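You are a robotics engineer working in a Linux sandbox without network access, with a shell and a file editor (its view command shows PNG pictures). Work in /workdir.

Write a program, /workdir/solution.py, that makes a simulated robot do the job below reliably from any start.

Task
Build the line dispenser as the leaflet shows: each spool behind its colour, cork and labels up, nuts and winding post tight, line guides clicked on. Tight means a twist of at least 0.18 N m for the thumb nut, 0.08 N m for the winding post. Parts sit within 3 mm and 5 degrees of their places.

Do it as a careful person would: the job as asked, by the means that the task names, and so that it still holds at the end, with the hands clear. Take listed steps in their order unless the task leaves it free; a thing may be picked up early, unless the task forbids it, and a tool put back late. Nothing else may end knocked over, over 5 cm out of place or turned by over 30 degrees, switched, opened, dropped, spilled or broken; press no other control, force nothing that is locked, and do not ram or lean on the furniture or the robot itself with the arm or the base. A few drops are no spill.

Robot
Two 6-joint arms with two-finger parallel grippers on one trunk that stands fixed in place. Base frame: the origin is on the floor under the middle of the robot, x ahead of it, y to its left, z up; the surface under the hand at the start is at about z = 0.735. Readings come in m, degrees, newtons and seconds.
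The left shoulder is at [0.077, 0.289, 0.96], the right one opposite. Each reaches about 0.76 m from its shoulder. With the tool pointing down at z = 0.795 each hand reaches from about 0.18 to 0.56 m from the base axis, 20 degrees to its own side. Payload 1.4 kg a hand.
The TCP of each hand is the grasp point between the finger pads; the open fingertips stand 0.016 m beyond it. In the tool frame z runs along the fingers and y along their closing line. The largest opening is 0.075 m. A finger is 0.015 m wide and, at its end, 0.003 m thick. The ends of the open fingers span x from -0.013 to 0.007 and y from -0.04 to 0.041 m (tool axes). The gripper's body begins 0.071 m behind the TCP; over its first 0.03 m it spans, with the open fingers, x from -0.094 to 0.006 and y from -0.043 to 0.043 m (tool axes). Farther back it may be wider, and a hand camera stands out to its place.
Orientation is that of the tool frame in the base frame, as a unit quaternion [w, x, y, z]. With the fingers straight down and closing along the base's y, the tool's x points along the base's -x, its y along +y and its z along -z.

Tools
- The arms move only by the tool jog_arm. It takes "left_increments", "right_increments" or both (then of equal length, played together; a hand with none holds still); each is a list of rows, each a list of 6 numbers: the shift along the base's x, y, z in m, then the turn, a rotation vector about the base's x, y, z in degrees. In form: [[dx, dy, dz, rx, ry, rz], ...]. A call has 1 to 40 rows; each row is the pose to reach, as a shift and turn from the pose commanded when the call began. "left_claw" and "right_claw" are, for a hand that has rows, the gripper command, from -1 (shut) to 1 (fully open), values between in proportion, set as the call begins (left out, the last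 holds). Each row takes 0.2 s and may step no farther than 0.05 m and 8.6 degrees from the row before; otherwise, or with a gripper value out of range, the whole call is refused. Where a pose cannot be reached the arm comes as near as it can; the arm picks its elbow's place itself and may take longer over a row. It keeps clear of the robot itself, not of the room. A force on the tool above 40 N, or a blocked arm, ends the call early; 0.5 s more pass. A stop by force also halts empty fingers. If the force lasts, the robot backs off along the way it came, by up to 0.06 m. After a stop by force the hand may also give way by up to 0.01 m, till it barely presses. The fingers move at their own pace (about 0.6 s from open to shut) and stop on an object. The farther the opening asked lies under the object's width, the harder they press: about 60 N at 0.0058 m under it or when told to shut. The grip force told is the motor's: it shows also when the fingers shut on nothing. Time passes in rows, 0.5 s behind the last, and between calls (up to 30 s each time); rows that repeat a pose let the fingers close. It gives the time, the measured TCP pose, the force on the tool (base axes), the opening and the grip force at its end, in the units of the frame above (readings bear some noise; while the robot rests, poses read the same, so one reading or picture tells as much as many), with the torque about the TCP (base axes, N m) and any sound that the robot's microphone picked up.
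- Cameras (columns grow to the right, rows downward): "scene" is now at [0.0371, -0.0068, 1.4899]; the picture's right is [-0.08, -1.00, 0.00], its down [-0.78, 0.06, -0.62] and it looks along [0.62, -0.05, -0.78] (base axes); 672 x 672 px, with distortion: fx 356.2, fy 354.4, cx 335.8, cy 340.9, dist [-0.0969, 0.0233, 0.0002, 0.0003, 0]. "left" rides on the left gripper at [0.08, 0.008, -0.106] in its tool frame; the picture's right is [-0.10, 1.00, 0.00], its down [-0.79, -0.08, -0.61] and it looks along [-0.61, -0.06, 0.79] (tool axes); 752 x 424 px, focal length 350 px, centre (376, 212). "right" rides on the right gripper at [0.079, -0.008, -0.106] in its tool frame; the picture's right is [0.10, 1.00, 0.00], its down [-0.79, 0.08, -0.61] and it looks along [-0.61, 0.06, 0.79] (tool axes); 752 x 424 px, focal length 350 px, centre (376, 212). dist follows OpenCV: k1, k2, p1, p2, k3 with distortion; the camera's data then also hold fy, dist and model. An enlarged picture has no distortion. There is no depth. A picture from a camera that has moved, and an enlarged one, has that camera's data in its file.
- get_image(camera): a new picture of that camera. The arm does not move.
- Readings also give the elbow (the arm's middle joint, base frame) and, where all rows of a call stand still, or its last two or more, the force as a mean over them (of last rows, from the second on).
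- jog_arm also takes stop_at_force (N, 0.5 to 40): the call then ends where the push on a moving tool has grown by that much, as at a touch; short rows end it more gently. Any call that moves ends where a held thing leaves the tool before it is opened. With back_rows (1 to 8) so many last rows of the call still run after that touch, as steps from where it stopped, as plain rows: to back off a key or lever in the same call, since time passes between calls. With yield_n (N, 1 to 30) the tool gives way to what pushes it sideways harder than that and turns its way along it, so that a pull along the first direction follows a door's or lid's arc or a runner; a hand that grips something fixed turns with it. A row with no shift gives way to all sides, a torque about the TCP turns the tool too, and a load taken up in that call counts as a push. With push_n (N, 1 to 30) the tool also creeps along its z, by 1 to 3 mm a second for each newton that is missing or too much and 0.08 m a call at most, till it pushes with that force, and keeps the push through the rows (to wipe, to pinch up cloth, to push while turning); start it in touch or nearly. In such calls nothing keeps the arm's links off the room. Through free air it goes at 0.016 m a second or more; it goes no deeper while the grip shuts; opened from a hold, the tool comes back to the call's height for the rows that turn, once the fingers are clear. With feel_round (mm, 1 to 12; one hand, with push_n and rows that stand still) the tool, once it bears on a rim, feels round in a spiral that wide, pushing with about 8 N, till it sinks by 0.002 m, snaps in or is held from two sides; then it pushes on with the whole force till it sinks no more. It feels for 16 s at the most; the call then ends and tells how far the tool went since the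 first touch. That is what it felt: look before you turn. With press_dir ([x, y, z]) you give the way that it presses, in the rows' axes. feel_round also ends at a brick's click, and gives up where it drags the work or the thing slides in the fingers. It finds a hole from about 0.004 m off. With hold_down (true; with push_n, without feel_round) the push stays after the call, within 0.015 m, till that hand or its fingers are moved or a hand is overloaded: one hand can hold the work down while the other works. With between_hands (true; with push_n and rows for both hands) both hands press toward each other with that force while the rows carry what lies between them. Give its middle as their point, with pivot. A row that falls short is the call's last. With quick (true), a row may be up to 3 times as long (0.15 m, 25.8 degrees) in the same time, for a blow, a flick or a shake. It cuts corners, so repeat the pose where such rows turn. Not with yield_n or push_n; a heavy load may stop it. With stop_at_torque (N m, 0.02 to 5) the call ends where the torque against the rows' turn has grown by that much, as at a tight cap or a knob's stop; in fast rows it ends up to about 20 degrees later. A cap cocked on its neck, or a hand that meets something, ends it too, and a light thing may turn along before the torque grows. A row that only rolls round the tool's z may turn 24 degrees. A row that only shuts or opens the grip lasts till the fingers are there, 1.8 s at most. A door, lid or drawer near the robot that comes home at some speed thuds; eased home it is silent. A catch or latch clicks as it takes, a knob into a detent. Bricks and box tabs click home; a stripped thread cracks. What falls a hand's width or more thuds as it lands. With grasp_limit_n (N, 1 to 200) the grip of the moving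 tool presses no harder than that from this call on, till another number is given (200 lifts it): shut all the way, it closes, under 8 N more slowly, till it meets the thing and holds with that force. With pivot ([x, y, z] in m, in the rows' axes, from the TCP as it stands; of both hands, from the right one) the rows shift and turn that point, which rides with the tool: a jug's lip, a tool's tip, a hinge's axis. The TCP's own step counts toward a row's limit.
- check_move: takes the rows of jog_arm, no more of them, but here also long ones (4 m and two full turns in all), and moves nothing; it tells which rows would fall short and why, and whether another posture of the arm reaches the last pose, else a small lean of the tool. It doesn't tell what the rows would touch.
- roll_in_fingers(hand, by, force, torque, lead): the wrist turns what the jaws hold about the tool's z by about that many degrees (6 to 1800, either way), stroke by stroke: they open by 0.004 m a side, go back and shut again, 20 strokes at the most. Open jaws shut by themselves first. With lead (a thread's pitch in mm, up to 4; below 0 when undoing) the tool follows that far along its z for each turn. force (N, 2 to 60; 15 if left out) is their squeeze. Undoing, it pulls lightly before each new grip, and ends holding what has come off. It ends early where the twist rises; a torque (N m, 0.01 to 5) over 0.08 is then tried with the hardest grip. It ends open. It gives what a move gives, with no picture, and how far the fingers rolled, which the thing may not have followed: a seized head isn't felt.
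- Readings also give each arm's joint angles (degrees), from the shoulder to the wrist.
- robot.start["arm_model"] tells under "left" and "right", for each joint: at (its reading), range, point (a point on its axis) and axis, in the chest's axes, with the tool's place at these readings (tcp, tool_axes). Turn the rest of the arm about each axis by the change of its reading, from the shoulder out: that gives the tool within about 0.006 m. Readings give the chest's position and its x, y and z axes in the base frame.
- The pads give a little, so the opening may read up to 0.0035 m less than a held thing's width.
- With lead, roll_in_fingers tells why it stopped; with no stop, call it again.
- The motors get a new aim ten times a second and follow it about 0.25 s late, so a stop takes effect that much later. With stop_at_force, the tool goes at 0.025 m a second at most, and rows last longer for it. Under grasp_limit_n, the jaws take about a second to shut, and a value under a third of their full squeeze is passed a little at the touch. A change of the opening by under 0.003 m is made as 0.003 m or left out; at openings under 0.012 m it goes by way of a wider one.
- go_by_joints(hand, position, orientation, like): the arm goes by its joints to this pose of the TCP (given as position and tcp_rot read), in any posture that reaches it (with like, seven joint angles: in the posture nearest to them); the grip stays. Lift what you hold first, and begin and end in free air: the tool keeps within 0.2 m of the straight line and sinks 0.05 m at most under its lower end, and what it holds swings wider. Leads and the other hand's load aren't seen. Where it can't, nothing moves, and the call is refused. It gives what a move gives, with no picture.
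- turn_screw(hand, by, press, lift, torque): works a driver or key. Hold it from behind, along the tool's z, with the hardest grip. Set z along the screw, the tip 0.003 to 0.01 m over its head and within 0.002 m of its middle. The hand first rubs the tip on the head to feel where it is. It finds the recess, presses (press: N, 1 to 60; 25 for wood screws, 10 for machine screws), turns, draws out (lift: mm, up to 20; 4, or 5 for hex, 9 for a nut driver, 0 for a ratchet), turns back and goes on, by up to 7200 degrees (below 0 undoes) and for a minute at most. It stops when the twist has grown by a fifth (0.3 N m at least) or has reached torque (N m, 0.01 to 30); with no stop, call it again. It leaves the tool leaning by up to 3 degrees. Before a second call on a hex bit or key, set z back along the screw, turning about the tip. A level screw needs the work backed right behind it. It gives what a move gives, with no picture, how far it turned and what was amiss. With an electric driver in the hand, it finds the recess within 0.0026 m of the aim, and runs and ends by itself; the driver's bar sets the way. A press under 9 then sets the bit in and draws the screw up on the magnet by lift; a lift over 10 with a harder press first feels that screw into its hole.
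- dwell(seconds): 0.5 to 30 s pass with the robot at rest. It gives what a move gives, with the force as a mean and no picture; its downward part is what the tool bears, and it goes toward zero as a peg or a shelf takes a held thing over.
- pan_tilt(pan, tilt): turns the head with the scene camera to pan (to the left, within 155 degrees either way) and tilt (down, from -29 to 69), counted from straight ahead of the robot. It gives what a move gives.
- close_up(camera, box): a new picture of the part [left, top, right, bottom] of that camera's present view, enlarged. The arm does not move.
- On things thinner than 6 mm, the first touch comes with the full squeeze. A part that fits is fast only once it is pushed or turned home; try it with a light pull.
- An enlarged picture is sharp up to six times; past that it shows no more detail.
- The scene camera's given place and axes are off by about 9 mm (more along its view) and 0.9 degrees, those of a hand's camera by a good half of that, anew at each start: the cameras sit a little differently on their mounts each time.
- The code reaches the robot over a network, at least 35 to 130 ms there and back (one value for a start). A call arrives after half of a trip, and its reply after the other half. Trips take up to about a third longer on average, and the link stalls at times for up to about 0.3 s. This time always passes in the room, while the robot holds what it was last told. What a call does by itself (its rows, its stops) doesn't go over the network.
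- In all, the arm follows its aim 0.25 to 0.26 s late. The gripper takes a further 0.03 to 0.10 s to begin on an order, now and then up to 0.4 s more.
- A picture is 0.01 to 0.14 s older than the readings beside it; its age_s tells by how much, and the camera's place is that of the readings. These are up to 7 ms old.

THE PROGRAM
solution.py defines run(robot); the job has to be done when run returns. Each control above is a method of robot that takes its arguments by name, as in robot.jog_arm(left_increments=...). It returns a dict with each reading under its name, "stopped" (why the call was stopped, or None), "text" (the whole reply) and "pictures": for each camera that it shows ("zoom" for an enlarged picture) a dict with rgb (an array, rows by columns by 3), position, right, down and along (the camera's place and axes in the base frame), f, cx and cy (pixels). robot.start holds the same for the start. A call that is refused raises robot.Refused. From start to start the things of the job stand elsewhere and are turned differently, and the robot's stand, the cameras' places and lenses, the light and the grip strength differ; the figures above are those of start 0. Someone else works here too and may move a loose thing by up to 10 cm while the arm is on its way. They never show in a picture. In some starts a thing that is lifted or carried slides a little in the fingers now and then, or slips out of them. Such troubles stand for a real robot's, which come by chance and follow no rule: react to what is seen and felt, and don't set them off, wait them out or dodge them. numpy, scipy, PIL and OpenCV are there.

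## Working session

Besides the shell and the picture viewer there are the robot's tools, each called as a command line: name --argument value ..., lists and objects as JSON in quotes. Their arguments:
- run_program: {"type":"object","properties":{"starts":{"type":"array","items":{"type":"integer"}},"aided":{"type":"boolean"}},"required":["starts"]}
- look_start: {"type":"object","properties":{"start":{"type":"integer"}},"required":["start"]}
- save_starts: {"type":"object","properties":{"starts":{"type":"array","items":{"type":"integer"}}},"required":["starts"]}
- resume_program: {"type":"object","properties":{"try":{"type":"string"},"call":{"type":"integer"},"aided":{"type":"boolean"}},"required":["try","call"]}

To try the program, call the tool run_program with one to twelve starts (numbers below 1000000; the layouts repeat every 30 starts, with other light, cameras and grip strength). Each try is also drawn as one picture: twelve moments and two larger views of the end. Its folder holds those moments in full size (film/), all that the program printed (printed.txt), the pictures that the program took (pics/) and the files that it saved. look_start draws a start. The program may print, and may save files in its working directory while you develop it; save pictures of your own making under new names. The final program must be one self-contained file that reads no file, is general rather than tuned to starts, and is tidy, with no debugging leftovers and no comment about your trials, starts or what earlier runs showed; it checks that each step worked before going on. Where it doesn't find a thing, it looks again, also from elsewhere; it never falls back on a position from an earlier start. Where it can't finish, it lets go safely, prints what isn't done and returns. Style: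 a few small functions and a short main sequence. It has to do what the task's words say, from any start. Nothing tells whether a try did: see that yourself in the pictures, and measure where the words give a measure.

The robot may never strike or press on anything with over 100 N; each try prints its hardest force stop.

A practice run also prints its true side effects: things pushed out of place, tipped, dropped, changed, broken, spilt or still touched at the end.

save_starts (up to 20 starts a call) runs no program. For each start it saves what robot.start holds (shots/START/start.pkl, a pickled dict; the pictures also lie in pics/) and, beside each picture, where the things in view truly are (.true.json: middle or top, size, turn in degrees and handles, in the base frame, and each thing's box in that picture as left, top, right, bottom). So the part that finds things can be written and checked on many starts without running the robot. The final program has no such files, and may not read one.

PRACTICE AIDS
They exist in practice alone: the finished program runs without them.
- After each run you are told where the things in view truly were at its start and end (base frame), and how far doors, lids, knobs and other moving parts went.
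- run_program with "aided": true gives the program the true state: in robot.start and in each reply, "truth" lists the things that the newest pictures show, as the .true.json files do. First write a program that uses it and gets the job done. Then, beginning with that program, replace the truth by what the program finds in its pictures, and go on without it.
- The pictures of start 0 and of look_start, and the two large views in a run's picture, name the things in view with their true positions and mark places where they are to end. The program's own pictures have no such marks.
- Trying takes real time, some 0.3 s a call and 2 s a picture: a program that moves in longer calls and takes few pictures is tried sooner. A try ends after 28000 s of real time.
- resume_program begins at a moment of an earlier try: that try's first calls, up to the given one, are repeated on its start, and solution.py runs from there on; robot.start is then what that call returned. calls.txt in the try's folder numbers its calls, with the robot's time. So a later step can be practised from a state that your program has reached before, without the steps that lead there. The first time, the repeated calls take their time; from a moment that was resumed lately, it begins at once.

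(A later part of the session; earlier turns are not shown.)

```bash
cd /workdir/src; cat m3_vision.py
```

```text
# ---------------------------------------------------------------- pictures

BLUE = np.float32([5.1, -.12, -.13])        # the colour of the table in a middling light


def opponent(rgb):
    """Lightness, red over green and green over blue, all as logarithms."""
    log = np.log(rgb + 10)
    return np.stack([log.mean(-1), log[..., 0] - log[..., 1], log[..., 1] - log[..., 2]], -1)


def sample(image, pixels):
    flat = pixels.reshape(-1, pixels.shape[-2], 2).astype(np.float32)
    found = cv2.remap(image, flat, None, cv2.INTER_LINEAR, borderValue=(np.nan,) * 3)
    return found.reshape(pixels.shape[:-1] + image.shape[2:])


class View:
    """A picture without distortion, with the pose of its camera and the colour that the table usually has in it."""

    def __init__(self, picture, correction=np.eye(4), usual=BLUE):
        axes = Rotation.from_matrix(np.transpose([picture[k] for k in ('right', 'down', 'along')]))
        self.pose = correction @ pose(picture['position'], axes.as_matrix())
        self.eye = self.pose[:3, 3]
        self.f, self.centre = picture['f'], np.array([picture['cx'], picture['cy']]) - .5
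        self.rgb, self.usual = picture['rgb'].astype(np.float32), usual

    def pixels(self, points):
        seen = (points - self.eye) @ self.pose[:3, :3]
        return seen[..., :2] / np.maximum(seen[..., 2:], 1e-3) * self.f + self.centre

    def slope(self, points, directions):
        """The way that these directions run in the picture."""
        return unit(self.pixels(points + 1e-4 * directions) - self.pixels(points) + 1e-9)

    @cached_property
    def blue(self):
        """The colour of the table: the bluest that is widespread among those near the usual one."""
        colours = opponent(cv2.GaussianBlur(self.rgb, (0, 0), 1)[::4, ::4]).reshape(-1, 3)
        colours = colours[(colours[:, 0] > 4.2) & np.all(abs(colours - self.usual + .04)[:, 1:] < .13, 1)]
        warm = colours[:, 1:].sum(1)
        return np.median(colours[warm < np.percentile(warm, 10) + .14], 0) if len(warm) > 50 else self.usual

    @cached_property
    def tint(self):
        """Colours relative to that of the table."""
        return opponent(cv2.GaussianBlur(self.rgb, (0, 0), 1)) - self.blue

    @cached_property
    def grain(self):
        """Direction of the edges as a doubled angle, nearly of unit length where they are clear."""
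        log = np.log(cv2.GaussianBlur(self.rgb, (0, 0), 1) + 25)
        x, y = cv2.Sobel(log, -1, 1, 0) / 8, cv2.Sobel(log, -1, 0, 1) / 8
        grain = np.dstack([(x * x - y * y).mean(-1), (2 * x * y).mean(-1)])
        grain /= (x * x + y * y).mean(-1, keepdims=True) + .012 ** 2
        return cv2.GaussianBlur(grain, (0, 0), max(1, self.f / 700))

    def classes(self, points):
        """For each class of colour, which of the points show it."""
        light, red, yellow = np.moveaxis(sample(self.tint, self.pixels(points)), -1, 0)
        warm = red + yellow
        return dict(table=(warm < .13) & (warm > -.25) & (yellow < .12) & (light > -.9),
                    pale=(warm > .17) & (red < .26) & (yellow < .35) & (light > -.6),
                    grey=(warm > .12) & (warm < .3) & (light > -.9), black=light < -.8, blue=warm < -.3,
                    yellow=(yellow > .62) & (red > .1), brown=(red > .29) & (yellow < .62))


# ---------------------------------------------------------------- what things look like

# Points on edges, the way the edges run and their outward side; then the step in colour
# across them, how far it may be off, and whether they lie in shade, so that only the hue tells.
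Edges = namedtuple('Edges', 'points along out step spread shaded', defaults=(0, 1e3, False))

# Rims in mm: radius, height, and the cosine up to which they show, from the side of the eye.
RIMS = dict(disc=[(18.55, 10, -1), (18.96, 7.4, .35), (18.96, .35, .35), (5.33, 10, -1)],
            spool=[(26.6, 28, -1), (26.6, 0, .35), (26.6, 1.9, .75), (5.3, 28, -1)],
            nut=[(13.95, 15.4, -1), (13.45, 16, .75), (13.95, 5.4, .35), (5.15, 16, -1)],
            post=[(4.01, 61.9, -1), (5.52, 59.84, -.2), (8.95, 23.75, .3), (10.09, 0, .35)])
FLANKS = dict(post=[((6.25, 40), (5.52, 59.8)), ((10.09, 4), (10.09, 22))])    # from, to: radius, height
GUIDE_BODY, GUIDE_BEVEL, BASE_BEVEL = np.array([.01794, .014, .0223]), .00113, .0023
LABEL_STEPS = dict(blue=((-.5, -.35, -.5), (.2, .15, .18)), yellow=((-.3, .1, .8), (.2, .06, .3)),
                   brown=((-.75, .25, .18), (.25, .11, .14)))


def round_outline(kind, eye):
    """The rims and flanks of a standing round part that show from the eye, and the way they run."""
    points, along, toward = [], [], np.arctan2(eye[1], eye[0])
    for radius, height, least in RIMS[kind]:
        a = np.linspace(-np.pi, np.pi, 48 if radius > 8 else 24, endpoint=False)
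        a = a[np.cos(a) >= least] + toward
        out = np.c_[np.cos(a), np.sin(a), 0 * a]
        points.append(out * radius + height * UP)
        along.append(np.cross(UP, out))
    for foot, top in FLANKS.get(kind, ()):
        for a in toward + np.array([-1, 1]) * np.arccos(min(1, foot[0] / 1e3 / norm(eye[:2]))):
            points.append(np.linspace(foot, top, 14) @ [[np.cos(a), np.sin(a), 0], UP])
            along.append(np.tile(UP, (14, 1)))
    return np.vstack(points) / 1e3, np.vstack(along)


def profile_outline(kind, eye):
    """The rims and flanks of a round part that it does not hide itself, from whichever side it is seen."""
    profile, points, along = np.array(PROFILES[kind]), [], []
    for radius, height in profile:
        a = np.linspace(-np.pi, np.pi, int(radius * 2.5), endpoint=False)
        out = np.c_[np.cos(a), np.sin(a), 0 * a]
        points.append(out * radius + height * UP)
        along.append(np.cross(UP, out))
    for foot, top in zip(profile, profile[1:]):
        count = int((top[1] - foot[1]) / 1.5)
        for a in np.radians(heading(eye)) + np.array([-1, 1]) * np.arccos(min(1, foot[0] / 1e3 / norm(eye[:2]))):
            points.append(np.linspace(foot, top, count) @ [[np.cos(a), np.sin(a), 0], UP])
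            along.append(np.tile(UP, (count, 1)))
    points, along = np.vstack(points), np.vstack(along)
    sight = unit(eye * 1e3 - points)
    rays = points[:, None] + sight[:, None] * np.geomspace(1, 60, 40)[:, None]
    hidden = np.any(norm(rays[..., :2], axis=-1) < np.interp(rays[..., 2], *profile.T[::-1], 0, 0) - .2, 1)
    plain = ~hidden & (norm(np.cross(along, sight), axis=1) > .45)
    return points[plain] / 1e3, along[plain]


def guide_outline(eye):
    """The edges of the guide's body between a face that shows and one that does not, and of its eyelet."""
    middle, half = GUIDE_BODY * UP / 2, GUIDE_BODY / 2 - GUIDE_BEVEL
    points, along = [], []
    for corner in grid((-1, 0, 1), (-1, 0, 1), (-1, 0, 1)):
        if abs(corner).sum() == 2 and np.sum(corner * (eye - middle) > half) == 1:
            way = 1 - abs(corner)
            out = unit(np.cross(way, eye - middle - corner * half))
            points.append(middle + np.linspace(corner - way, corner + way, 16) * half
                          + GUIDE_BEVEL * out * np.sign(out @ corner))
            along.append(np.tile(way, (16, 1)))
    for a in range(-120, 121, 8):
        way, _, spoke = rot([0, a, 0]).T
        out = unit(np.cross(way, eye - .0273 * UP))
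        points.append(.0273 * UP + .0044 * spoke + .0012 * out * np.sign(out @ spoke))
        along.append(way)
    return np.vstack(points), np.vstack(along)


def rectangle(low, high, spacing):
    """Points along the sides of a level rectangle, and their outward directions."""
    corners = np.array([low, [high[0], low[1]], high, [low[0], high[1]], low]) @ np.eye(2, 3)
    points, out = [], []
    for a, b in zip(corners, corners[1:]):
        points.append(np.linspace(a, b, int(norm(b - a) / spacing) + 2)[1:-1])
        out.append(np.tile(np.cross(unit(b - a), UP), (len(points[-1]), 1)))
    return np.vstack(points), np.vstack(out)


def base_edges(eye):
    """The far sides of the base's top, the lower border of its near sides, and the borders of its labels."""
    points, out = rectangle(-BASE_HALF, BASE_HALF, .005)
    slant, along = np.sum((eye - points) * out, 1) / eye[2], np.cross(UP, out)
    far, near = slant < -.15, (slant > .05) & (np.arange(len(points)) % 2 == 0)
    bevel = (points - BASE_BEVEL * (out + UP))[far]
    across = unit(np.cross(along[far], eye - bevel))
    edges = [Edges(bevel + BASE_BEVEL * across, along[far], across, (.25, .13, .16), (.4, .06, .08)),
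             Edges(points[near] - .007 * UP, along[near], out[near], (0, .13, .16), (.4, .06, .08), True)]
    for colour, x in SLOTS.items():
        points, out = rectangle((x - LABEL_HALF, LABEL_Y[0]), (x + LABEL_HALF, LABEL_Y[1]), .0025)
        edges.append(Edges(points, np.cross(UP, out), out, *LABEL_STEPS[colour]))
    return edges


def edges_of(view, kind, T):
    """The edges that a thing at the pose T shows in this view, in its own frame."""
    eye = apply(inv(T), view.eye)
    if kind == 'base':
        return base_edges(eye)
    if kind in FALLS:
        kind, foot = FALLS[kind].kind, lie(kind)
        seen_from = apply(inv(foot), eye)
        points, along = guide_outline(seen_from) if kind == 'guide' else profile_outline(kind, seen_from)
        points, along = apply(foot, points), along @ foot[:3, :3].T
    else:
        points, along = guide_outline(eye) if kind == 'guide' else round_outline(kind, eye)
    return [Edges(points, along, unit(np.cross(along, eye - points)))]


# ---------------------------------------------------------------- finding and measuring

def match_base(view, T, span, turns):
    """Rough pose of the base within span of T, from the colours in the plane of its top."""
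    cell = .002 if span < .1 else .003
    xs, shifts = np.arange(-.16, .16, cell), np.arange(-.16 - span, .16 + span, cell)
    seen = view.classes(apply(T, grid(shifts, shifts)).reshape(len(shifts), -1, 3))
    best = -np.inf, T
    for turn in turns:
        x, y = (grid(xs, xs) @ rot(UP * turn)).T[:2].reshape(2, len(xs), -1)
        rim = np.maximum(abs(x) - BASE_HALF[0], abs(y) - BASE_HALF[1])
        labels = {colour: 4 * ((abs(x - at) < LABEL_HALF) & (y > LABEL_Y[0]) & (y < LABEL_Y[1]))
                  for colour, at in SLOTS.items()}
        weights = dict(labels, table=np.where(rim < 0, -1, .5 * (rim < .02)),
                       pale=np.where(rim < 0, .3, -1. * (rim < .02)) - sum(labels.values()) / 4)
        scores = sum(cv2.matchTemplate(np.float32(seen[k]), np.float32(w), cv2.TM_CCORR)
                     for k, w in weights.items())
        _, score, _, (j, i) = cv2.minMaxLoc(scores * cell ** 2)
        if score > best[0]:
            best = score, T @ upright([i * cell - span, j * cell - span, 0], turn)
    return best


def agreement(view, kind, T, shifts):
    """The outline of a part at T, and how well each point of it shows (up to 1) after each of these shifts."""
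    edges = edges_of(view, kind, T)[0]
    points = apply(T, edges.points)
    x, y = view.slope(points, edges.along @ T[:3, :3].T).T
    grain = np.nan_to_num(sample(view.grain, view.pixels(shifts[:, None] + points)))
    return points, grain[..., 0] * (y * y - x * x) - 2 * grain[..., 1] * x * y


def match_part(view, kind, T, span, turns=(0,), cell=.001):
    """Rough pose of a part within span of T, and how well its outline shows there (up to 1)."""
    steps = np.arange(-span, span + 1e-6, cell)
    shifts = grid(steps, steps) @ T[:3, :3].T
    best = -np.inf, T
    for turn in (0,) if kind in ROUND else turns:
        turned = T @ upright(0, turn)
        scores = agreement(view, kind, turned, shifts)[1].mean(1)
        if scores.max() > best[0]:
            best = scores.max(), pose(shifts[scores.argmax()]) @ turned
    return best


def evidence(view, kind, T):
    """A measure of the length of edges in the view that a part at T accounts for."""
    points, shown = agreement(view, kind, T, np.zeros((1, 3)))
    rays = unit(points - view.eye) * norm(T[:3, 3] - view.eye)
    crowd = np.exp(-(norm(rays[:, None] - rays, axis=-1) / .0022) ** 2 / 2).sum(1)
    return np.sum((shown[0] - .15) / crowd)


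def trace(view, T, edges, reach):
    """Seeks each edge point across its edge: those found, their pixels and the edge's normals."""
    points = apply(T, edges.points)
    along = view.slope(points, edges.along @ T[:3, :3].T)
    normal = along @ [[0, -1], [1, 0]]
    normal *= np.sign(np.sum(normal * view.slope(points, edges.out @ T[:3, :3].T), 1, keepdims=True))
    line = view.pixels(points)[:, None] + normal[:, None] * np.arange(-reach - 5, reach + 6)[:, None]
    profile = sum(sample(view.rgb, line + k * along[:, None]) for k in (-1, 0, 1)) / 3
    if edges.shaded:
        profile = 150 * (profile + 10) / (profile + 10).mean(-1, keepdims=True)
    at = [profile[:, k:k + 2 * reach + 1] for k in range(11)]
    inner, outer = sum(at[1:4]) / 3, sum(at[7:10]) / 3
    miss = np.sum(((opponent(inner) - opponent(outer) - edges.step) / edges.spread) ** 2, -1)
    contrast = norm(inner - outer, axis=-1) + 1e-3
    before, here, after = (np.sum((at[k - 1] - at[k + 1]) * (inner - outer), -1) / contrast for k in (4, 5, 6))
    crest = (miss < 7) & (here >= before) & (here >= after) & (here > contrast / 4)
    offsets = np.arange(-reach, reach + 1)
    score = np.where(crest, np.sqrt(abs(here)) * np.exp(-miss / 8 - (offsets / (reach + 1)) ** 2 / 2), 0)
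    i = np.flatnonzero(score.max(1) > 0)
    k = score[i].argmax(1)
    finer = (before - after)[i, k] / 2 / np.minimum((before - 2 * here + after)[i, k], -1e-6)
    return edges.points[i], line[i, k + 5] + normal[i] * finer[:, None], normal[i]


def fit(view, kind, guess, doubt, reaches):
    """Exact pose of a thing near the guess, and how many edge points bear it out.

    doubt: how far the guess may be off along, and (in radians) about, its own axes.
    """
    T, doubt = guess, np.asarray(doubt)
    for reach in reaches:
        found = [trace(view, T, edges, reach) for edges in edges_of(view, kind, T) if len(edges.points)]
        points, pixels, normals = map(np.concatenate, zip(*found))
        if len(points) < 10:
            return guess, 0
        for scale in np.geomspace(max(reach / 2, .8), max(reach / 8, .6), 5):
            seen = inv(view.pose) @ T
            X = apply(seen, points)
            miss = np.sum((view.pixels(apply(T, points)) - pixels) * normals, 1)
            pull = np.c_[normals, -np.sum(normals * X[:, :2], 1) / X[:, 2]] * view.f / X[:, 2:] @ seen[:3, :3]
            J = np.c_[pull, np.cross(points, pull)]
            weights = 1 / (scale + miss ** 2 / scale) ** 2
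            moved = inv(guess) @ T
            step = -np.linalg.solve(J.T * weights @ J + np.diag(doubt ** -2), J.T @ (weights * miss)
                                    + np.r_[moved[:3, 3], np.radians(rvec(moved[:3, :3]))] / doubt ** 2)
            T = T @ pose(step[:3], rot(np.degrees(step[3:])))
    return T, np.sum(abs(miss) < 1.5)


def tint_of(view, kind, T):
    """The middling colour of a part's top, or of its side where that tells more."""
    if kind in FALLS:
        width, height = KINDS[FALLS[kind].kind][:2]
        across = np.array([-.25, 0, .25]) * width
        points = apply(lie(kind), grid(across, across, np.array([.1, .3, .5]) * height))
    else:
        width, height = KINDS[kind][:2]
        sides = dict(spool=(.45, (.3, .6, 1)), guide=(.3, (.3, .6)), post=(.1, (.2, .6)))
        radius, heights = sides.get(kind, (.36, (1,)))
        a = np.radians(heading(apply(inv(T), view.eye)) + np.linspace(-1, 1, 12) * (60 if heights[0] < 1 else 165))
        points = np.vstack([np.c_[np.cos(a), np.sin(a), 0 * a] * radius * width + UP * height * h for h in heights])
    return np.median(np.nan_to_num(sample(view.tint, view.pixels(apply(T, points)))), 0)


def shows_top(view, kind, foot):
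    """Whether the end of a disc, spool or nut that faces the camera looks like its top."""
    width, height = KINDS[kind][:2]
    end = height - .001 if apply(inv(foot), view.eye)[2] > 0 else .001
    ring = np.vstack([np.outer(np.linspace(.25, .41, 12) * width, rot(UP * a)[:, 0]) for a in range(0, 360, 3)])
    pixels = view.pixels(apply(foot, ring + UP * end))
    edged = np.mean(norm(sample(view.grain, pixels), axis=-1) > .5)
    cork = np.mean(sample(view.tint, pixels)[:, 1:].sum(1) > .58)
    note('  face', kind, edged, cork)  #D
    return dict(disc=cork > .5, spool=edged > .1, nut=edged < .25)[kind]        # cork, lettering, no collar
```

```bash
cd /workdir/src; cat m4_survey.py; cat dbg.py
```

```text
# ---------------------------------------------------------------- the survey

# For each sort of part: its class of colour, its tint, and how far the tint may be off.
LOOKS = {('disc', ''): ('brown', (-.25, .42, .5), (.35, .1, .14)),
         ('spool', 'blue'): ('blue', (-.75, -.3, -.46), (.5, .2, .2)),
         ('spool', 'yellow'): ('yellow', (-.5, .28, 1.1), (.5, .12, .35)),
         ('spool', 'brown'): ('brown', (-.95, .42, .3), (.45, .14, .15)),
         ('nut', ''): ('yellow', (-.5, .37, .95), (.55, .12, .25)),
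         ('guide', ''): ('black', (-1.25, .13, .09), (.4, .12, .12)),
         ('post', ''): ('pale', (0, .15, .16), (.35, .07, .08))}
CELL = .004
FIELD = grid(np.arange(.1, 1, CELL), np.arange(-.9, .9, CELL), [TABLE]).reshape(225, -1, 3)


def panorama(robot, correction):
    """One view of the whole table, joined from two enlarged pictures."""
    left, right = (robot.close_up(camera='scene', box=box)['pictures']['zoom']
                   for box in ([40, 150, 360, 470], [312, 150, 632, 470]))
    scale, (height, width) = left['f'] / right['f'], left['rgb'].shape[:2]
    shift = [left[k] - scale * right[k] for k in ('cx', 'cy')]
    rgb = cv2.warpAffine(right['rgb'], np.c_[scale * np.eye(2), shift], (int(shift[0] + scale * width), height),
                         borderMode=cv2.BORDER_REPLICATE)
    rgb[:, :width] = left['rgb']
    return View(dict(left, rgb=rgb), correction)


def without_specks(mask, size):
    disc = cv2.getStructuringElement(cv2.MORPH_ELLIPSE, (int(size / CELL) | 1,) * 2)
    return cv2.morphologyEx(np.uint8(mask), cv2.MORPH_OPEN, disc) > 0


def table_top(view):
    """The cells of FIELD that lie on the table, and those of them that show it bare."""
    bare = view.classes(FIELD)['table']
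    broad = without_specks(bare, .03)
    columns = np.flatnonzero(broad[FIELD[:, 0, 0] > .45].mean(0) > .2)
    if len(columns) < 50:
        raise Miss('the table is not to be seen')
    rows = np.flatnonzero(broad[:, columns].mean(1) > .4)
    top = np.zeros_like(bare)
    top[rows[0]:rows[-1], columns[0]:columns[-1]] = True
    return top, top & bare


def off_base(base, points):
    """How far the points lie beside the base; below zero over it."""
    return np.max(abs(apply(inv(base), points)[..., :2]) - BASE_HALF, -1)


def resting(base, point, yaw=0, overhang=0):
    """The pose under this point on the base or, farther beside that than overhang, on the table."""
    return upright([*point[:2], BASE_TOP if off_base(base, point) < overhang else TABLE], yaw)


def likeness(view, part, score, lenient=False):
    """The score of a part's outline, less what its colour speaks against it."""
    sort, lies = sort_of(part), part.kind in FALLS
    _, tint, spread = LOOKS[sort]
    leeway = 1 + 5 * lies if sort[0] == 'disc' else 1 + (lies or lenient)          # a disc is steel below
    return score - .08 * np.sum(((tint_of(view, part.kind, part.pose) - tint) / spread / leeway) ** 2)


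def how_it_lies(wide, close, sort, place):
    """The part of this sort that two views show near a place, whichever way it lies; or None."""
    rough, found = [], []
    for kind in [sort[0]] + [name for name, fall in FALLS.items() if fall.kind == sort[0]]:
        for sector in (0,) if kind in ROUND else range(0, 360, 96):
            T = match_part(wide, kind, place, .028, range(sector, sector + 96, 12), .002)[1]
            T = match_part(wide, kind, T, .002, (-4, 0, 4))[1]
            rough.append((evidence(wide, kind, T), kind, T))
    for _, kind, T in sorted(rough, key=lambda entry: -entry[0])[:28]:
        T = match_part(close, kind, T, .003, range(-6, 7, 3), .0006)[1]
        T = fit(close, kind, T, [.003, .003, .005, .1, .1, .1], (8, 5, 3))[0]
        foot, part = T @ lie(kind), Part(kind, sort[1], T)
        weight = max(0, evidence(close, kind, T)) * likeness(close, part, 1, lenient=True) * (1 - norm(T[:2, 2]) / 4)
        faced = unit(apply(inv(foot), close.eye))[2]
        if sort[0] in FACED and shows_top(close, sort[0], foot) != (faced > 0):
            weight *= 1 - abs(faced) * (.2 if sort[0] == 'nut' else .55)
        found.append((weight * (1 if kind in FALLS else 1.15), part))
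    weight, part = max(found, key=lambda entry: entry[0])
    score = likeness(close, part, match_part(close, part.kind, part.pose, 0)[0], lenient=True)
    note('LIES', part.kind, score, weight, heading(part.pose[:3, 0]))  #D
    foot = part.pose @ lie(part.kind)
    if abs(foot[2, 2]) > .975:
        part = Part(fallen(sort[0], 180 * (foot[2, 2] < 0)), sort[1], upright(foot[:3, 3], heading(foot[:3, 0])))
    return part if score > .45 and weight > 8 else None


def sightings(view, base, top, sorts):
    """Everything on the table or the base that looks like a standing part of these sorts, the likeliest first."""
    found, steps = [], np.arange(-.02, .021, .004)
    within_reach = np.min(norm((FIELD[:, :, None] - SHOULDERS)[..., :2], axis=-1), -1) < .765
    for tile in FIELD[::10, ::10][(top & within_reach)[::10, ::10]]:
        tile = resting(base, tile)[:3, 3]
        for kind, colour in sorts:
            around = grid(steps, steps, [KINDS[kind].height * .6]) + tile
            if view.classes(around)[LOOKS[kind, colour][0]].sum() >= 4:
                T = match_part(view, kind, pose(tile), .02, range(0, 180, 30), .002)[1]
                score, T = match_part(view, kind, T, .003, range(-20, 21, 5))
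                part = Part(kind, colour, T)
                found.append((likeness(view, part, score) - .15 * (off_base(base, T[:3, 3]) < .01), part))
    return sorted(found, key=lambda entry: -entry[0])


class Memory:
    """What has been found out so far.

    mounted: the homes that are filled. examined: loose parts as seen from close by. false: places where none was.
    suspect: parts that may have fallen over. orderly: for each sort, the survey's colours when none had.
    """

    def __init__(self):
        self.mounted, self.examined, self.false, self.suspect, self.orderly = [], [], [], [], {}

    def forget(self, part):
        self.examined = [other for other in self.examined if not same(part, other)]

    def trust(self, sort):
        self.suspect = [part for part in self.suspect if sort_of(part) != sort]

    def reconsider(self):
        """Has everything examined anew, in case a wrong finding is what stands in the way."""
        self.suspect, self.examined, self.false = self.suspect + self.examined, [], []


class Scene:
    """Where the base and the loose parts are, and how much room there is on the table.

    leads: where parts may lie that have to be examined.
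    whim: by how much chance may sway the choice of a hold, so that a failed move isn't merely repeated.
    reserve: how much farther than needed the arm has to be able to reach.
    """

    def __init__(self, view, wanted, memory, whim):
        self.top, bare = table_top(view)
        score, self.base = match_base(view, pose([.48, 0, BASE_TOP]), .36, range(0, 360, 4))
        if score < .01:
            raise Miss('the base is not to be seen')
        self.memory, self.whim, self.parts, self.leads = memory, whim, list(memory.examined), []
        self.reserve = .007 + min(.03, .02 * whim) * np.random.random()
        self.right_edge = FIELD[self.top][:, 1].min()
        fixed = without_specks(self.top & ~bare & (off_base(self.base, FIELD) > .015), .085)
        self.clearing = CELL * (distance_transform_edt(self.top & ~fixed) - distance_transform_edt(fixed))
        missing, faint = self.add(view, wanted)
        for sort in dict.fromkeys(wanted):
            self.leads += self.doubts(view, sort, missing[sort])
        self.leads += [part for part in faint if missing[part[:2]]][:3]

    def is_new(self, view, part, others=()):
        known = self.fixtures() + self.parts + [other for other in self.memory.false if other[:2] == part[:2]]
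        return not any(same(part, other) or covers(view, part, other) for other in known + list(others))

    def add(self, view, wanted):
        """Adds the wanted parts that stand in this view. Returns those still missing, and faint sightings."""
        missing, faint = Counter(wanted) - Counter(map(sort_of, self.parts)), []
        for score, part in sightings(view, self.base, self.top, list(missing)):
            if score > .25 and missing[part[:2]] > 0 and self.is_new(view, part, faint):
                (self.parts if score > .4 else faint).append(part)
                missing[part[:2]] -= score > .4
        return missing, faint

    def doubts(self, view, sort, missing):
        """Where parts of this sort may lie fallen, from what has changed since they all stood."""
        memory, parts = self.memory, [part for part in self.parts if sort_of(part) == sort]
        change = np.float32(norm(view.tint - memory.orderly.get(sort, view.tint), axis=-1) > .12)
        suspect, leads = [part for part in memory.suspect if sort_of(part) == sort], []
        for part in parts if suspect else ():
            changed = np.any(sample(change, view.pixels(apply(part.pose, hull(part.kind) * .6))))
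            if (changed or among(part, suspect)) and not among(part, memory.examined):
                leads.append(part)
        if missing or suspect:
            leads += self.patches(view, sort, sample(change, view.pixels(FIELD + .01 * UP)) > .5, 0 if missing else .2)
        if not (missing or leads or any(part.kind in FALLS for part in parts)):
            memory.orderly[sort] = view.tint
            memory.trust(sort)
        return leads

    def patches(self, view, sort, mask, least=0):
        """Patches in this mask of FIELD that no known thing accounts for, those most like this sort first.

        least: the share of the sort's colour that they have to show.
        """
        shown = view.classes(FIELD + .01 * UP)
        coloured = shown[LOOKS[sort][0]] | shown['grey'] & (sort[0] == 'disc')
        mask = mask & ~shown['table'] & (distance_transform_edt(self.top) * CELL > .015)
        mask = cv2.morphologyEx(np.uint8(mask), cv2.MORPH_OPEN, np.ones((2, 2)))
        for part in self.fixtures() + self.parts:
            for height in (0, .5, 1) if part.kind != 'spindle' else ():
                middle = apply(part.pose, UP * height * KINDS[part.kind].height)
                off = norm(np.cross(unit(FIELD + .01 * UP - view.eye), middle - view.eye), axis=-1)
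                mask[off < KINDS[part.kind].width / 2 + .003] = 0
        count, labels = cv2.connectedComponents(mask)
        found = []
        for patch in (labels == label for label in range(1, count)):
            if 6 <= patch.sum() <= 400:
                part = Part(*sort, resting(self.base, FIELD[patch].mean(0)))
                found.append((np.sum(coloured[patch]) / (patch.sum() + 10), part))
        return [part for share, part in sorted(found, key=lambda entry: -entry[0])
                if share >= least and not among(part, self.memory.false)]

    def fixtures(self):
        """The spindles and what has been mounted so far."""
        spindles = [Part('spindle', colour, pose([x, SPINDLE_Y, 0])) for colour, x in SLOTS.items()]
        return [part._replace(pose=self.base @ part.pose) for part in spindles + self.memory.mounted]

    def room(self, points):
        """Distance from the table's edge and from large things that have to stay; below zero over those."""
        cells = np.int32((points - FIELD[0, 0])[..., :2] / CELL + .5)
        i, j = np.moveaxis(np.clip(cells, 0, np.array(FIELD.shape[:2]) - 1), -1, 0)
        return self.clearing[i, j]


def same(part, other):
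    return sort_of(part) == sort_of(other) and norm((part.pose - other.pose)[:2, 3]) < .022


def among(part, others):
    return any(same(part, other) for other in others)


def covers(view, part, other):
    """Whether the two are seen in the same place."""
    ways = [unit(apply(p.pose, UP * KINDS[p.kind].height / 2) - view.eye) for p in (part, other)]
    apart = norm(np.cross(*ways)) * norm(part.pose[:3, 3] - view.eye)
    return apart < .33 * (KINDS[part.kind].width + KINDS[other.kind].width)

# ---- development only ----
import pickle as _pk, traceback as _tb
np.set_printoptions(precision=2, suppress=True, linewidth=200)
_NAME=dict(disc='brake disc',spool='suture spool',nut='thumb nut',guide='line guide',post='winding post')
_KEPT=[]; _R=[]; _F=open('notes.txt','w')
def note(*a): print(*[round(float(x),4 if abs(x)<.08 else 2) if isinstance(x,(float,np.floating)) else x for x in a],flush=True,file=_F)
def clock(r): return f't={r.time} call={r.n} pics={r.pics}'
def keep(view,kind,guess,T,n): _KEPT.append(dict(pic=_R[0].pics,call=_R[0].n,pose=view.pose,f=view.f,centre=view.centre,kind=kind,guess=guess,T=T,n=n,truth=_R[0].truth))
def describe(m):
    out=[]
    for d in m.details[1:]:
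        if isinstance(d,Part): out+=[d.kind,d.colour,d.pose[:2,3]*1e3,round(float(heading(d.pose[:3,0])))]
        elif isinstance(d,np.ndarray) and d.shape==(4,4): out+=['tilt',round(np.degrees(np.arccos(-d[2,2])))] if d[2,2]<0 else ['to',d[:2,3]*1e3]
        else: out.append(d)
    return out
def truth(arm,kind,T,fresh=False,rel=None):
    r=_R[0]; kind=FALLS[kind].kind if kind in FALLS else kind
    if not r.aided: return ''
    if fresh: arm.look()
    ts=[t for t in r.truth or [] if t['name']==_NAME[kind]]
    if not ts: return 'T none'
    t=min(ts,key=lambda t:norm(np.array(t['centre'])-T[:3,3])); b=[x for x in r.truth if x['name']=='dispenser base']
    if rel is not None and b:
        B=upright([*b[0]['centre'][:2],BASE_TOP],b[0]['yaw']); c=apply(inv(B),t['centre'])-UP*KINDS[kind].height/2
        return f"T-est {(c-rel[:3,3])*1e3} tilt {t['tilt']} yaw {wrap(t['yaw']-b[0]['yaw'],180)}"
    return f"T {t['centre']} tilt {t['tilt']}"
class _Rec:
    def __init__(s,robot):
        s.r=robot; s.start=robot.start; s.Refused=robot.Refused; s.n=globals().get('CALL0',0); s.pics=0; s.time=0; s.truth=robot.start.get('truth'); s.aided=s.truth is not None; s.log=[]
    def __getattr__(s,name):
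        f=getattr(s.r,name)
        def g(**kw):
            s.n+=1
            try: res=f(**kw)
            except s.Refused as e: note('REFUSED',name,str(e)[:300]); s.n-=1; raise
            s.pics+=len(res.get('pictures') or {}); s.time=res.get('time',s.time)
            if res.get('pictures'): s.truth=res.get('truth')
            for l in res['text'].split('\n'):
                if 'heard' in l or 'out of reach' in l or (l.startswith('stopped') and 'torque grew' not in l): note('  !!',s.n,l[:200])
            s.log.append((s.n,name,{k:v for k,v in kw.items() if 'increments' not in k},{k:v for k,v in res.items() if k not in('pictures','text')},{c:{k:v for k,v in p.items() if k!='rgb'} for c,p in (res.get('pictures') or {}).items()}))
            return res
        return g
_MARKS={}
def mark(job):
    r=_R[0]; arms=[{k:(v if k!='camera' else dict(v.__dict__,rgb=np.zeros((424,752,0)))) for k,v in a.__dict__.items() if k not in('robot','other')} for a in job.arms]
    d={k:v for k,v in job.__dict__.items() if k not in('robot','arms','unready','memory')}
    _MARKS[r.n]=_pk.dumps(dict(arms=arms,job=d,memory={k:[tuple(p) for p in v] for k,v in job.memory.__dict__.items() if k!='orderly'},unready=len(job.unready))); note('---- mark',r.n)
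_run=run
def run(robot):
    global Job,homes
    r=_Rec(robot); _R.append(r)
    try:
        if 'STATE' not in globals(): return _run(r)
        S=_pk.loads(STATE); job=Job.__new__(Job); job.__dict__.update(S['job']); job.robot=r; job.arms=[]
        for d in S['arms']:
            a=Arm.__new__(Arm); a.__dict__.update(d); a.robot=r; a.camera=View.__new__(View); a.camera.__dict__.update(d['camera']); job.arms.append(a)
        job.memory=Memory(); job.memory.__dict__.update({k:[Part(*p) for p in v] for k,v in S.get('memory',dict(mounted=S.get('mounted'))).items()}); job.unready=job.arms[2-S['unready']:]; job.arms[0].other,job.arms[1].other=job.arms[::-1]
        if 'experiment' in globals(): return experiment(job)
        for home in homes()[len(job.memory.mounted):][:globals().get('STEPS',99)]:
            t=job.finish(home)
            if t: print('Stopped',t); break
        job.park()
    finally:
        note('END',clock(r)); _pk.dump(dict(log=r.log,kept=_KEPT,marks=_MARKS),open('log.pkl','wb'))
```

```bash
cd /workdir; for r in runs/04[0-8]* runs/050*; do awk -v r=$r '/^MOVE rake/{print r, $0; f=1; next} /^---- mark/{f=0} f&&/^  rake/{print "     ", $0}' $r/notes.txt 2>/dev/null; done | cut -c1-150 | tail -220
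```

```text
        rake [-69.48  -9.1   -8.17] T [0.72, 0.42, 0.749] tilt 0
runs/040_start327 MOVE rake left spool yellow [719. 422.] 0 48 90 [-0.05 -0.01 -0.  ]
        rake [-20.5  -3.4   1.2] T [0.703, 0.419, 0.749] tilt 0
        rake [-41.88  -6.1    1.21] T [0.699, 0.418, 0.753] tilt 9
        rake [-79.27  -9.5  -25.65] T [0.664, 0.418, 0.762] tilt 90
runs/040_start336 MOVE rake left disc  [719. 384.] 0 48 90 [-0.05 -0.01 -0.  ]
        rake [-19.7  -2.8   0.6] T [0.704, 0.392, 0.74] tilt 0
        rake [-40.6  -4.5   0.7] T [0.683, 0.391, 0.74] tilt 0
        rake [-61.7  -6.3   0.7] T [0.662, 0.389, 0.74] tilt 0
runs/041_start361 MOVE rake left disc tipped by 20 degrees  [463.98 112.3 ] -38 10 0 [ 0.03 -0.02  0.  ]
        rake [ 21.31 -17.49 -10.2 ] T [0.484, 0.098, 0.74] tilt 0
runs/041_start363 MOVE rake right disc tipped by 70 degrees  [319.82 -27.46] -166 10 -100 [0.03 0.01 0.  ]
        rake [22.7   8.   -6.98] T [0.377, 0.068, 0.752] tilt 0
runs/041_start365 MOVE rake left disc  [716.  40.] 0 52 90 [-0.08  0.03 -0.  ]
runs/041_start365 MOVE rake left disc  [706.55  36.06] 0 48 90 [-0.08  0.03 -0.  ]
runs/041_start365 MOVE rake left disc  [705.96  35.87] 0 48 90 [-0.08  0.03 -0.  ]
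runs/041_start365 MOVE rake left disc  [706.84  36.56] 0 52 90 [-0.08  0.03 -0.  ]
        rake [-5.3   2.   26.11] T [0.698, 0.043, 0.74] tilt 0
        rake [-34.8  16.1   1.8] T [0.684, 0.05, 0.74] tilt 0
        rake [-53.61  24.9    0.91] T [0.666, 0.059, 0.74] tilt 0
        rake [-73.51  33.8    0.61] T [0.647, 0.069, 0.74] tilt 0
        rake [-92.61  43.1    0.51] T [0.628, 0.078, 0.74] tilt 0
runs/041_start365 MOVE rake left spool yellow [783. 310.] 0 60 90 [-0.11 -0.   -0.  ]
runs/041_start365 MOVE rake left spool yellow [771.54 305.89] 8 56 90 [-0.1 -0.  -0. ]
runs/041_start365 MOVE rake left spool yellow [772.49 306.59] 6 56 90 [-0.1 -0.  -0. ]
runs/041_start365 MOVE rake left spool yellow [773.04 306.68] 8 56 90 [-0.1 -0.  -0. ]
runs/041_start365 MOVE rake left spool yellow [773.13 306.33] -8 56 90 [-0.1 -0.  -0. ]
runs/041_start365 MOVE rake left spool yellow [773.39 306.64] 5 56 90 [-0.1 -0.  -0. ]
        rake [-11.19   0.    18.7 ] T [0.754, 0.315, 0.749] tilt 0
        rake [-41.01   1.     0.9 ] T [0.737, 0.316, 0.749] tilt 0
        rake [-62.91   2.1    0.49] T [0.716, 0.317, 0.749] tilt 0
        rake [-84.71   3.2    0.39] T [0.694, 0.318, 0.749] tilt 0
        rake [-105.21    4.8     0.19] T [0.673, 0.319, 0.749] tilt 0
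runs/041_start370 MOVE rake left spool yellow [747. 255.] 0 48 90 [-0.07  0.   -0.  ]
        rake [-20.    1.2   0.9] T [0.762, 0.255, 0.749] tilt 1
        rake [-54.7    5.1  -25.58] T [0.726, 0.263, 0.761] tilt 90
runs/041_start370 MOVE rake left spool tipped by 90 degrees yellow [718.65 270.34] 171 48 90 [-0.04  0.   -0.  ]
        rake [-47.6    4.3  -42.98] T [0.708, 0.266, 0.749] tilt 180
runs/041_start371 MOVE rake left disc  [761. 237.] 0 48 90 [-0.09  0.01 -0.  ]
        rake [-20.1   2.5   0.7] T [0.747, 0.235, 0.74] tilt 0
        rake [-45.09   5.79  -8.89] T [0.745, 0.235, 0.74] tilt 0
runs/041_start371 MOVE rake left disc  [744. 239.] 0 48 90 [-0.07  0.01 -0.  ]
        rake [-24.4    2.8   -3.79] T [0.741, 0.236, 0.74] tilt 0
        rake [-46.4    4.8   -8.88] T [0.741, 0.236, 0.74] tilt 0
runs/041_start371 MOVE rake left disc  [739. 238.] 0 48 90 [-0.07  0.01 -0.  ]
        rake [-26.49   3.29  -8.89] T [0.742, 0.237, 0.74] tilt 0
runs/041_start371 MOVE rake left disc  [740. 239.] 0 48 90 [-0.07  0.01 -0.  ]
        rake [-27.9    4.49  -8.89] T [0.742, 0.237, 0.74] tilt 0
runs/041_start371 MOVE rake left disc  [739. 239.] 0 48 90 [-0.07  0.01 -0.  ]
        rake [-20.9   2.4   0.5] T [0.724, 0.241, 0.74] tilt 0
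        rake [-46.6    6.49  -8.69] T [0.72, 0.241, 0.74] tilt 0
runs/041_start375 MOVE rake left spool yellow [753. 320.] 0 48 90 [-0.08 -0.   -0.  ]
        rake [-19.8  -0.7   0.7] T [0.744, 0.329, 0.749] tilt 0
        rake [-40.4  -0.7   0.7] T [0.724, 0.329, 0.749] tilt 0
        rake [-62.1  -0.3   0.5] T [0.702, 0.33, 0.749] tilt 0
        rake [-82.9   0.5   0.2] T [0.682, 0.33, 0.749] tilt 0
runs/041_start375 MOVE rake right post tipped by 110 degrees  [ 379.32 -126.77] 96 10 -100 [-0.03 -0.01  0.  ]
        rake [-46.94 -23.93 -13.97] T [0.344, -0.136, 0.744] tilt 97
runs/041_start378 MOVE rake right disc  [718. -16.] 0 52 90 [-0.09 -0.04 -0.  ]
        rake [-18.5  -7.9   0.3] T [0.7, -0.022, 0.74] tilt 0
        rake [-37.  -14.8   0.1] T [0.681, -0.029, 0.74] tilt 0
        rake [-56.7 -21.7  -0.1] T [0.661, -0.036, 0.74] tilt 0
        rake [-76.4 -28.3  -0.2] T [0.642, -0.042, 0.74] tilt 0
        rake [-95.7 -34.8  -0.3] T [0.623, -0.049, 0.74] tilt 0
        rake [-115.6  -41.4   -0.5] T [0.603, -0.056, 0.74] tilt 0
runs/041_start380 MOVE rake left disc  [796. 251.] 0 60 90 [-0.12  0.01 -0.  ]
        rake [-19.8   1.4   0.8] T [0.779, 0.251, 0.74] tilt 0
        rake [-40.4   3.8   0.4] T [0.758, 0.254, 0.74] tilt 0
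        rake [-60.2   6.6   0.4] T [0.739, 0.257, 0.74] tilt 0
        rake [-79.7    9.3    0.21] T [0.719, 0.26, 0.74] tilt 0
        rake [-99.6   12.2    0.21] T [0.699, 0.263, 0.74] tilt 0
        rake [-119.9   14.8   -0.3] T [0.679, 0.265, 0.74] tilt 0
        rake [-140.3    17.9    -0.29] T [0.659, 0.268, 0.74] tilt 0
runs/043_start425 MOVE rake left disc  [715.  39.] 0 52 90 [-0.08  0.03 -0.  ]
        rake [-5.79  2.   31.3 ] 
        rake [-36.6  16.8   3.4] 
        rake [-63.02  30.1  -13.41] 
runs/043_start425 MOVE rake left disc  [682.  57.] 0 48 90 [-0.05  0.02 -0.  ]
        rake [-20.21   9.3    0.11] 
        rake [-44.52  20.81  -9.31] 
runs/043_start425 MOVE rake left disc  [674.  65.] 0 48 90 [-0.04  0.02 -0.  ]
        rake [-18.7   8.8   0.5] 
        rake [-37.9   18.3    0.31] 
        rake [-57.91  28.3    0.11] 
runs/043_start425 MOVE rake left spool yellow [781. 312.] 0 60 90 [-0.11 -0.   -0.  ]
runs/043_start425 MOVE rake left spool yellow [772.92 306.12] 7 56 90 [-0.1 -0.  -0. ]
        rake [-10.4   -0.5   18.31] 
        rake [-44.1    0.8  -11.59] 
runs/043_start425 MOVE rake left spool yellow [804. 322.] 0 60 90 [-0.13 -0.   -0.  ]
runs/043_start425 MOVE rake left spool yellow [788.79 308.92] 0 60 90 [-0.11 -0.   -0.  ]
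runs/043_start425 MOVE rake left spool yellow [788.5  309.12] -8 60 90 [-0.11 -0.   -0.  ]
runs/043_start425 MOVE rake left spool yellow [789.66 309.82] 0 60 90 [-0.11 -0.   -0.  ]
runs/043_start425 MOVE rake left spool yellow [788.4  309.22] 4 60 90 [-0.11 -0.   -0.  ]
runs/043_start425 MOVE rake left spool yellow [788.21 309.21] 6 60 90 [-0.11 -0.   -0.  ]
runs/043_start425 MOVE rake left spool yellow [787.28 309.84] 8 60 90 [-0.11 -0.   -0.  ]
runs/043_start425 MOVE rake left spool yellow [788.14 309.46] -7 60 90 [-0.11 -0.   -0.  ]
runs/043_start425 MOVE rake left spool yellow [787.67 309.72] -8 60 90 [-0.11 -0.   -0.  ]
runs/043_start425 MOVE rake left spool yellow [789.03 309.4 ] -7 60 90 [-0.11 -0.   -0.  ]
runs/043_start425 MOVE rake left spool yellow [787.9  308.43] 7 60 90 [-0.11 -0.   -0.  ]
runs/043_start425 MOVE rake left spool yellow [788.55 308.79] 8 60 90 [-0.11 -0.   -0.  ]
runs/043_start425 MOVE rake left spool yellow [789.31 309.44] 4 60 90 [-0.11 -0.   -0.  ]
runs/043_start425 MOVE rake left spool yellow [788.29 309.63] -5 60 90 [-0.11 -0.   -0.  ]
runs/043_start425 MOVE rake left spool yellow [788.92 308.8 ] 7 60 90 [-0.11 -0.   -0.  ]
runs/043_start425 MOVE rake left spool yellow [788.6  309.77] 8 60 90 [-0.11 -0.   -0.  ]
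runs/043_start425 MOVE rake left spool yellow [789.33 309.1 ] 4 60 90 [-0.11 -0.   -0.  ]
runs/043_start425 MOVE rake left spool yellow [789.58 308.98] 6 60 90 [-0.11 -0.   -0.  ]
runs/043_start425 MOVE rake left spool yellow [788.09 308.92] -8 60 90 [-0.11 -0.   -0.  ]
runs/043_start426 MOVE rake left disc  [723. 394.] 0 48 90 [-0.05 -0.01 -0.  ]
        rake [-18.9  -2.5   0.9] 
        rake [-38.5  -4.6   0.9] 
        rake [-58.6  -6.2   0.9] 
runs/043_start427 MOVE rake left disc  [765. 321.] 0 48 90 [-0.09 -0.   -0.  ]
        rake [-18.9  -0.8   0.5] 
        rake [-44.7   -0.4   -8.99] 
runs/043_start427 MOVE rake left disc  [748. 326.] 0 48 90 [-0.07 -0.   -0.  ]
        rake [-20.2  -0.8   0.7] 
        rake [-40.8  -0.3   0.5] 
        rake [-62.79   0.49   0.31] 
        rake [-82.49   1.69   0.31] 
runs/043_start428 MOVE rake left spool yellow [738. 364.] 0 48 90 [-0.07 -0.01 -0.  ]
        rake [-19.3  -0.9   0.4] 
        rake [-39.7   -1.41   0.6 ] 
        rake [-60.21  -2.01   0.3 ] 
        rake [-80.61  -2.71   0.2 ] 
runs/043_start430 MOVE rake left spool yellow [761. 255.] 0 48 90 [-0.09  0.01 -0.  ]
        rake [-19.9   1.3   0.6] 
        rake [-40.3   2.9   0.6] 
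        rake [-61.4   5.7   0.7] 
        rake [-81.8   8.5   0.3] 
        rake [-102.1   11.4    0.3] 
runs/043_start430 MOVE rake right spool brown [448. -25.] 0 10 -25 [0.04 0.   0.  ]
        rake [28.64  0.06 -0.34] 
        rake [52.9  -0.94 -9.57] 
runs/044_start425 MOVE rake left spool yellow [781. 312.] 0 60 90 [-0.11 -0.   -0.  ]
        rake [-14.8   0.1  10.2] 52.88 0.0143 68.54 T [0.77, 0.315, 0.749] tilt 0
        rake [-39.32   0.5    1.3 ] 64.81 0.0143 67.01 T [0.751, 0.317, 0.749] tilt 0
        rake [-59.62   1.5    0.7 ] 74.2 0.0143 67.01 T [0.731, 0.318, 0.749] tilt 0
        rake [-81.92   3.2    0.3 ] 83.06 0.0143 66.83 T [0.709, 0.319, 0.749] tilt 0
        rake [-103.12    4.5     0.19] 90.73 0.0143 66.79 T [0.688, 0.321, 0.749] tilt 0
        rake [-123.93    6.2    -0.01] 97.65 0.0143 66.79 T [0.667, 0.322, 0.749] tilt 0
runs/048_start431 MOVE rake left disc  [753. 235.] 0 48 90 [-0.08  0.01 -0.  ]
        rake [-23.7    2.59  -8.69] 62.19 -0.0089 47.57 
runs/048_start431 MOVE rake left disc  [760. 234.] 0 48 90 [-0.09  0.01 -0.  ]
        rake [-21.    2.4   0.8] 60.22 -0.0088 48.1 
        rake [-46.3    5.9   -8.39] 71.4 -0.0088 47.17 
runs/048_start431 MOVE rake left disc  [747. 237.] 0 48 90 [-0.07  0.01 -0.  ]
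        rake [-19.4    1.89   0.4 ] 69.04 -0.0092 48.91 
        rake [-43.7    5.4   -8.39] 78.18 -0.0092 47.72 
runs/048_start431 MOVE rake left disc  [732. 239.] 0 48 90 [-0.06  0.01 -0.  ]
        rake [-23.8   2.2  -8.6] 77.38 -0.0111 46.92 
runs/048_start431 MOVE rake left disc  [742. 239.] 0 48 90 [-0.07  0.01 -0.  ]
        rake [-23.8    2.69  -8.49] 71.32 -0.0094 47.72 
runs/048_start431 MOVE rake left disc  [745. 239.] 0 48 90 [-0.07  0.01 -0.  ]
        rake [-20.1   1.8   1. ] 70.49 -0.0094 48.43 
        rake [-40.4   3.9   0.7] 79.29 -0.0094 48.36 
        rake [-65.9    8.7   -8.59] 87.59 -0.0094 47.02 
runs/048_start432 MOVE rake left disc  [704. 541.] 0 48 90 [-0.07 -0.03 -0.  ]
        rake [-20.   -7.1   0.7] 66.59 -0.0086 47.38 
        rake [-43.   -14.6   -8.79] 75.93 -0.0086 46.25 
runs/048_start432 MOVE rake left disc  [690. 539.] 0 48 90 [-0.05 -0.02 -0.  ]
        rake [-18.3  -6.6   0.5] 75.53 -0.0085 48.49 
        rake [-42.5  -14.2   -8.69] 83.93 -0.0085 47.05 
runs/048_start434 MOVE rake left spool yellow [675. 544.] 0 48 90 [-0.04 -0.02 -0.  ]
        rake [-19.5  -7.4   0.2] 82.16 0.0001 48.56 
        rake [-40.2 -13.8  -0. ] 89.88 0.0001 48.11 
        rake [-62.  -21.    0.1] 97.41 0.0001 47.67 
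runs/048_start435 MOVE rake left spool yellow [765. 331.] 0 48 90 [-0.09 -0.   -0.  ]
        rake [-20.9  -0.8   0.1] 60.97 0.0024 48.68 
        rake [-41.8  -0.4  -0.1] 71.15 0.0024 48.46 
        rake [-62.4   0.2  -0. ] 80.04 0.0024 48.46 
        rake [-83.2   1.2  -0.4] 87.85 0.0024 48.24 
        rake [-103.9    1.9   -0.5] 94.85 0.0024 47.91 
runs/048_start438 MOVE rake right disc  [714. -11.] 0 52 90 [-0.09 -0.04 -0.  ]
        rake [-18.8  -7.4   0.2] 61.46 -0.005 53.03 
        rake [-39.  -15.    0.2] 71.71 -0.005 52.62 
        rake [-57.9 -22.2  -0.2] 80.54 -0.005 52.89 
        rake [-77.9 -29.3  -0.4] 88.33 -0.005 52.5 
        rake [-96.6 -36.   -0.2] 95.13 -0.005 52.35 
runs/048_start440 MOVE rake left disc  [798. 252.] 0 64 90 [-0.12  0.01 -0.  ]
        rake [-19.5   1.4   0.6] 59.23 -0.0073 64.56 
        rake [-39.2   2.9   0.2] 69.22 -0.0073 64.45 
        rake [-60.    5.4   0.2] 78.21 -0.0073 64.34 
        rake [-80.    8.3   0.2] 85.94 -0.0073 64.2 
        rake [-99.5  11.   -0.2] 92.79 -0.0073 64.16 
        rake [-120.4   14.3   -0.2] 99.6 -0.0073 63.8 
        rake [-141.5   17.3   -0.3] 106.04 -0.0073 63.68 
runs/048_start441 MOVE rake right disc  [678. -55.] 0 48 90 [-0.05 -0.02 -0.  ]
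        rake [-24.4   -8.59  -8.9 ] 75.38 0.0021 47.38 
runs/048_start441 MOVE rake right disc  [683. -55.] 0 48 90 [-0.05 -0.02 -0.  ]
        rake [-18.7  -7.4   1. ] 75.1 0.0021 49.01 
        rake [-42.2 -15.1  -8.3] 83.28 0.0021 47.54 
runs/048_start441 MOVE rake left spool yellow [693. 264.] 0 48 90 [-0.03  0.   -0.  ]
        rake [-20.3   1.6   0.2] 80.36 0.0197 48.47 
        rake [-41.1    3.7    0.19] 88.16 0.0197 48.26 
runs/050_start432 MOVE rake left disc  [704. 542.] 0 48 90 [-0.07 -0.03 -0.  ]
        rake [-19.2  -6.2   0.3] 65.72 -0.0086 47.85 
        rake [-39.2 -12.8   0.5] 75.22 -0.0086 47.55 
        rake [-62.9  -20.6   -9.09] 83.37 -0.0086 45.97 
runs/050_start445 MOVE rake left disc  [718. 427.] 0 48 90 [-0.05 -0.01 -0.  ]
        rake [-16.6  -3.3   3.6] 55.98 0.0148 49.42 
        rake [-38.41  -6.9    0.4 ] 66.99 0.0148 48.84 
        rake [-58.21  -9.9    0.09] 76.07 0.0148 48.81 
runs/050_start445 MOVE rake left spool yellow [728. 268.] 0 48 90 [-0.05  0.   -0.  ]
runs/050_start445 MOVE rake left spool yellow [784.34 267.23] -8 64 90 [-0.11  0.   -0.  ]
runs/050_start445 MOVE rake left spool yellow [783.41 269.37] 1 64 90 [-0.11  0.   -0.  ]
        rake [-3.98 -1.   46.21] 49.25 0.0197 75.12 
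        rake [-40.9    3.2    4.57] 62.8 0.0197 68.44 
        rake [-61.71   5.4    2.97] 72.63 0.0197 68.51 
        rake [-82.01   7.9    2.67] 81.06 0.0197 68.51 
        rake [-102.     10.1     2.57] 88.53 0.0197 68.44 
        rake [-123.     12.7     2.28] 95.7 0.0197 68.44 
runs/050_start445 MOVE rake left spool yellow [699. 281.] 0 48 90 [-0.03  0.   -0.  ]
        rake [-19.7   1.3   0.4] 86.53 0.0162 49.35 
        rake [-39.4   3.3   0.2] 93.28 0.0162 48.99 
runs/050_start447 MOVE rake left spool yellow [752. 430.] 0 48 90 [-0.09 -0.02 -0.  ]
        rake [-19.69  -3.9    0.71] 65.95 -0.0208 48.67 
        rake [-39.68  -6.2    0.61] 74.87 -0.0208 48.28 
        rake [-60.27  -8.4    0.52] 83.02 -0.0208 47.93 
        rake [-82.36 -10.01   0.43] 90.65 -0.0208 47.41 
        rake [-120.43  -13.61  -26.24] 98.63 -0.0208 42.36 
```

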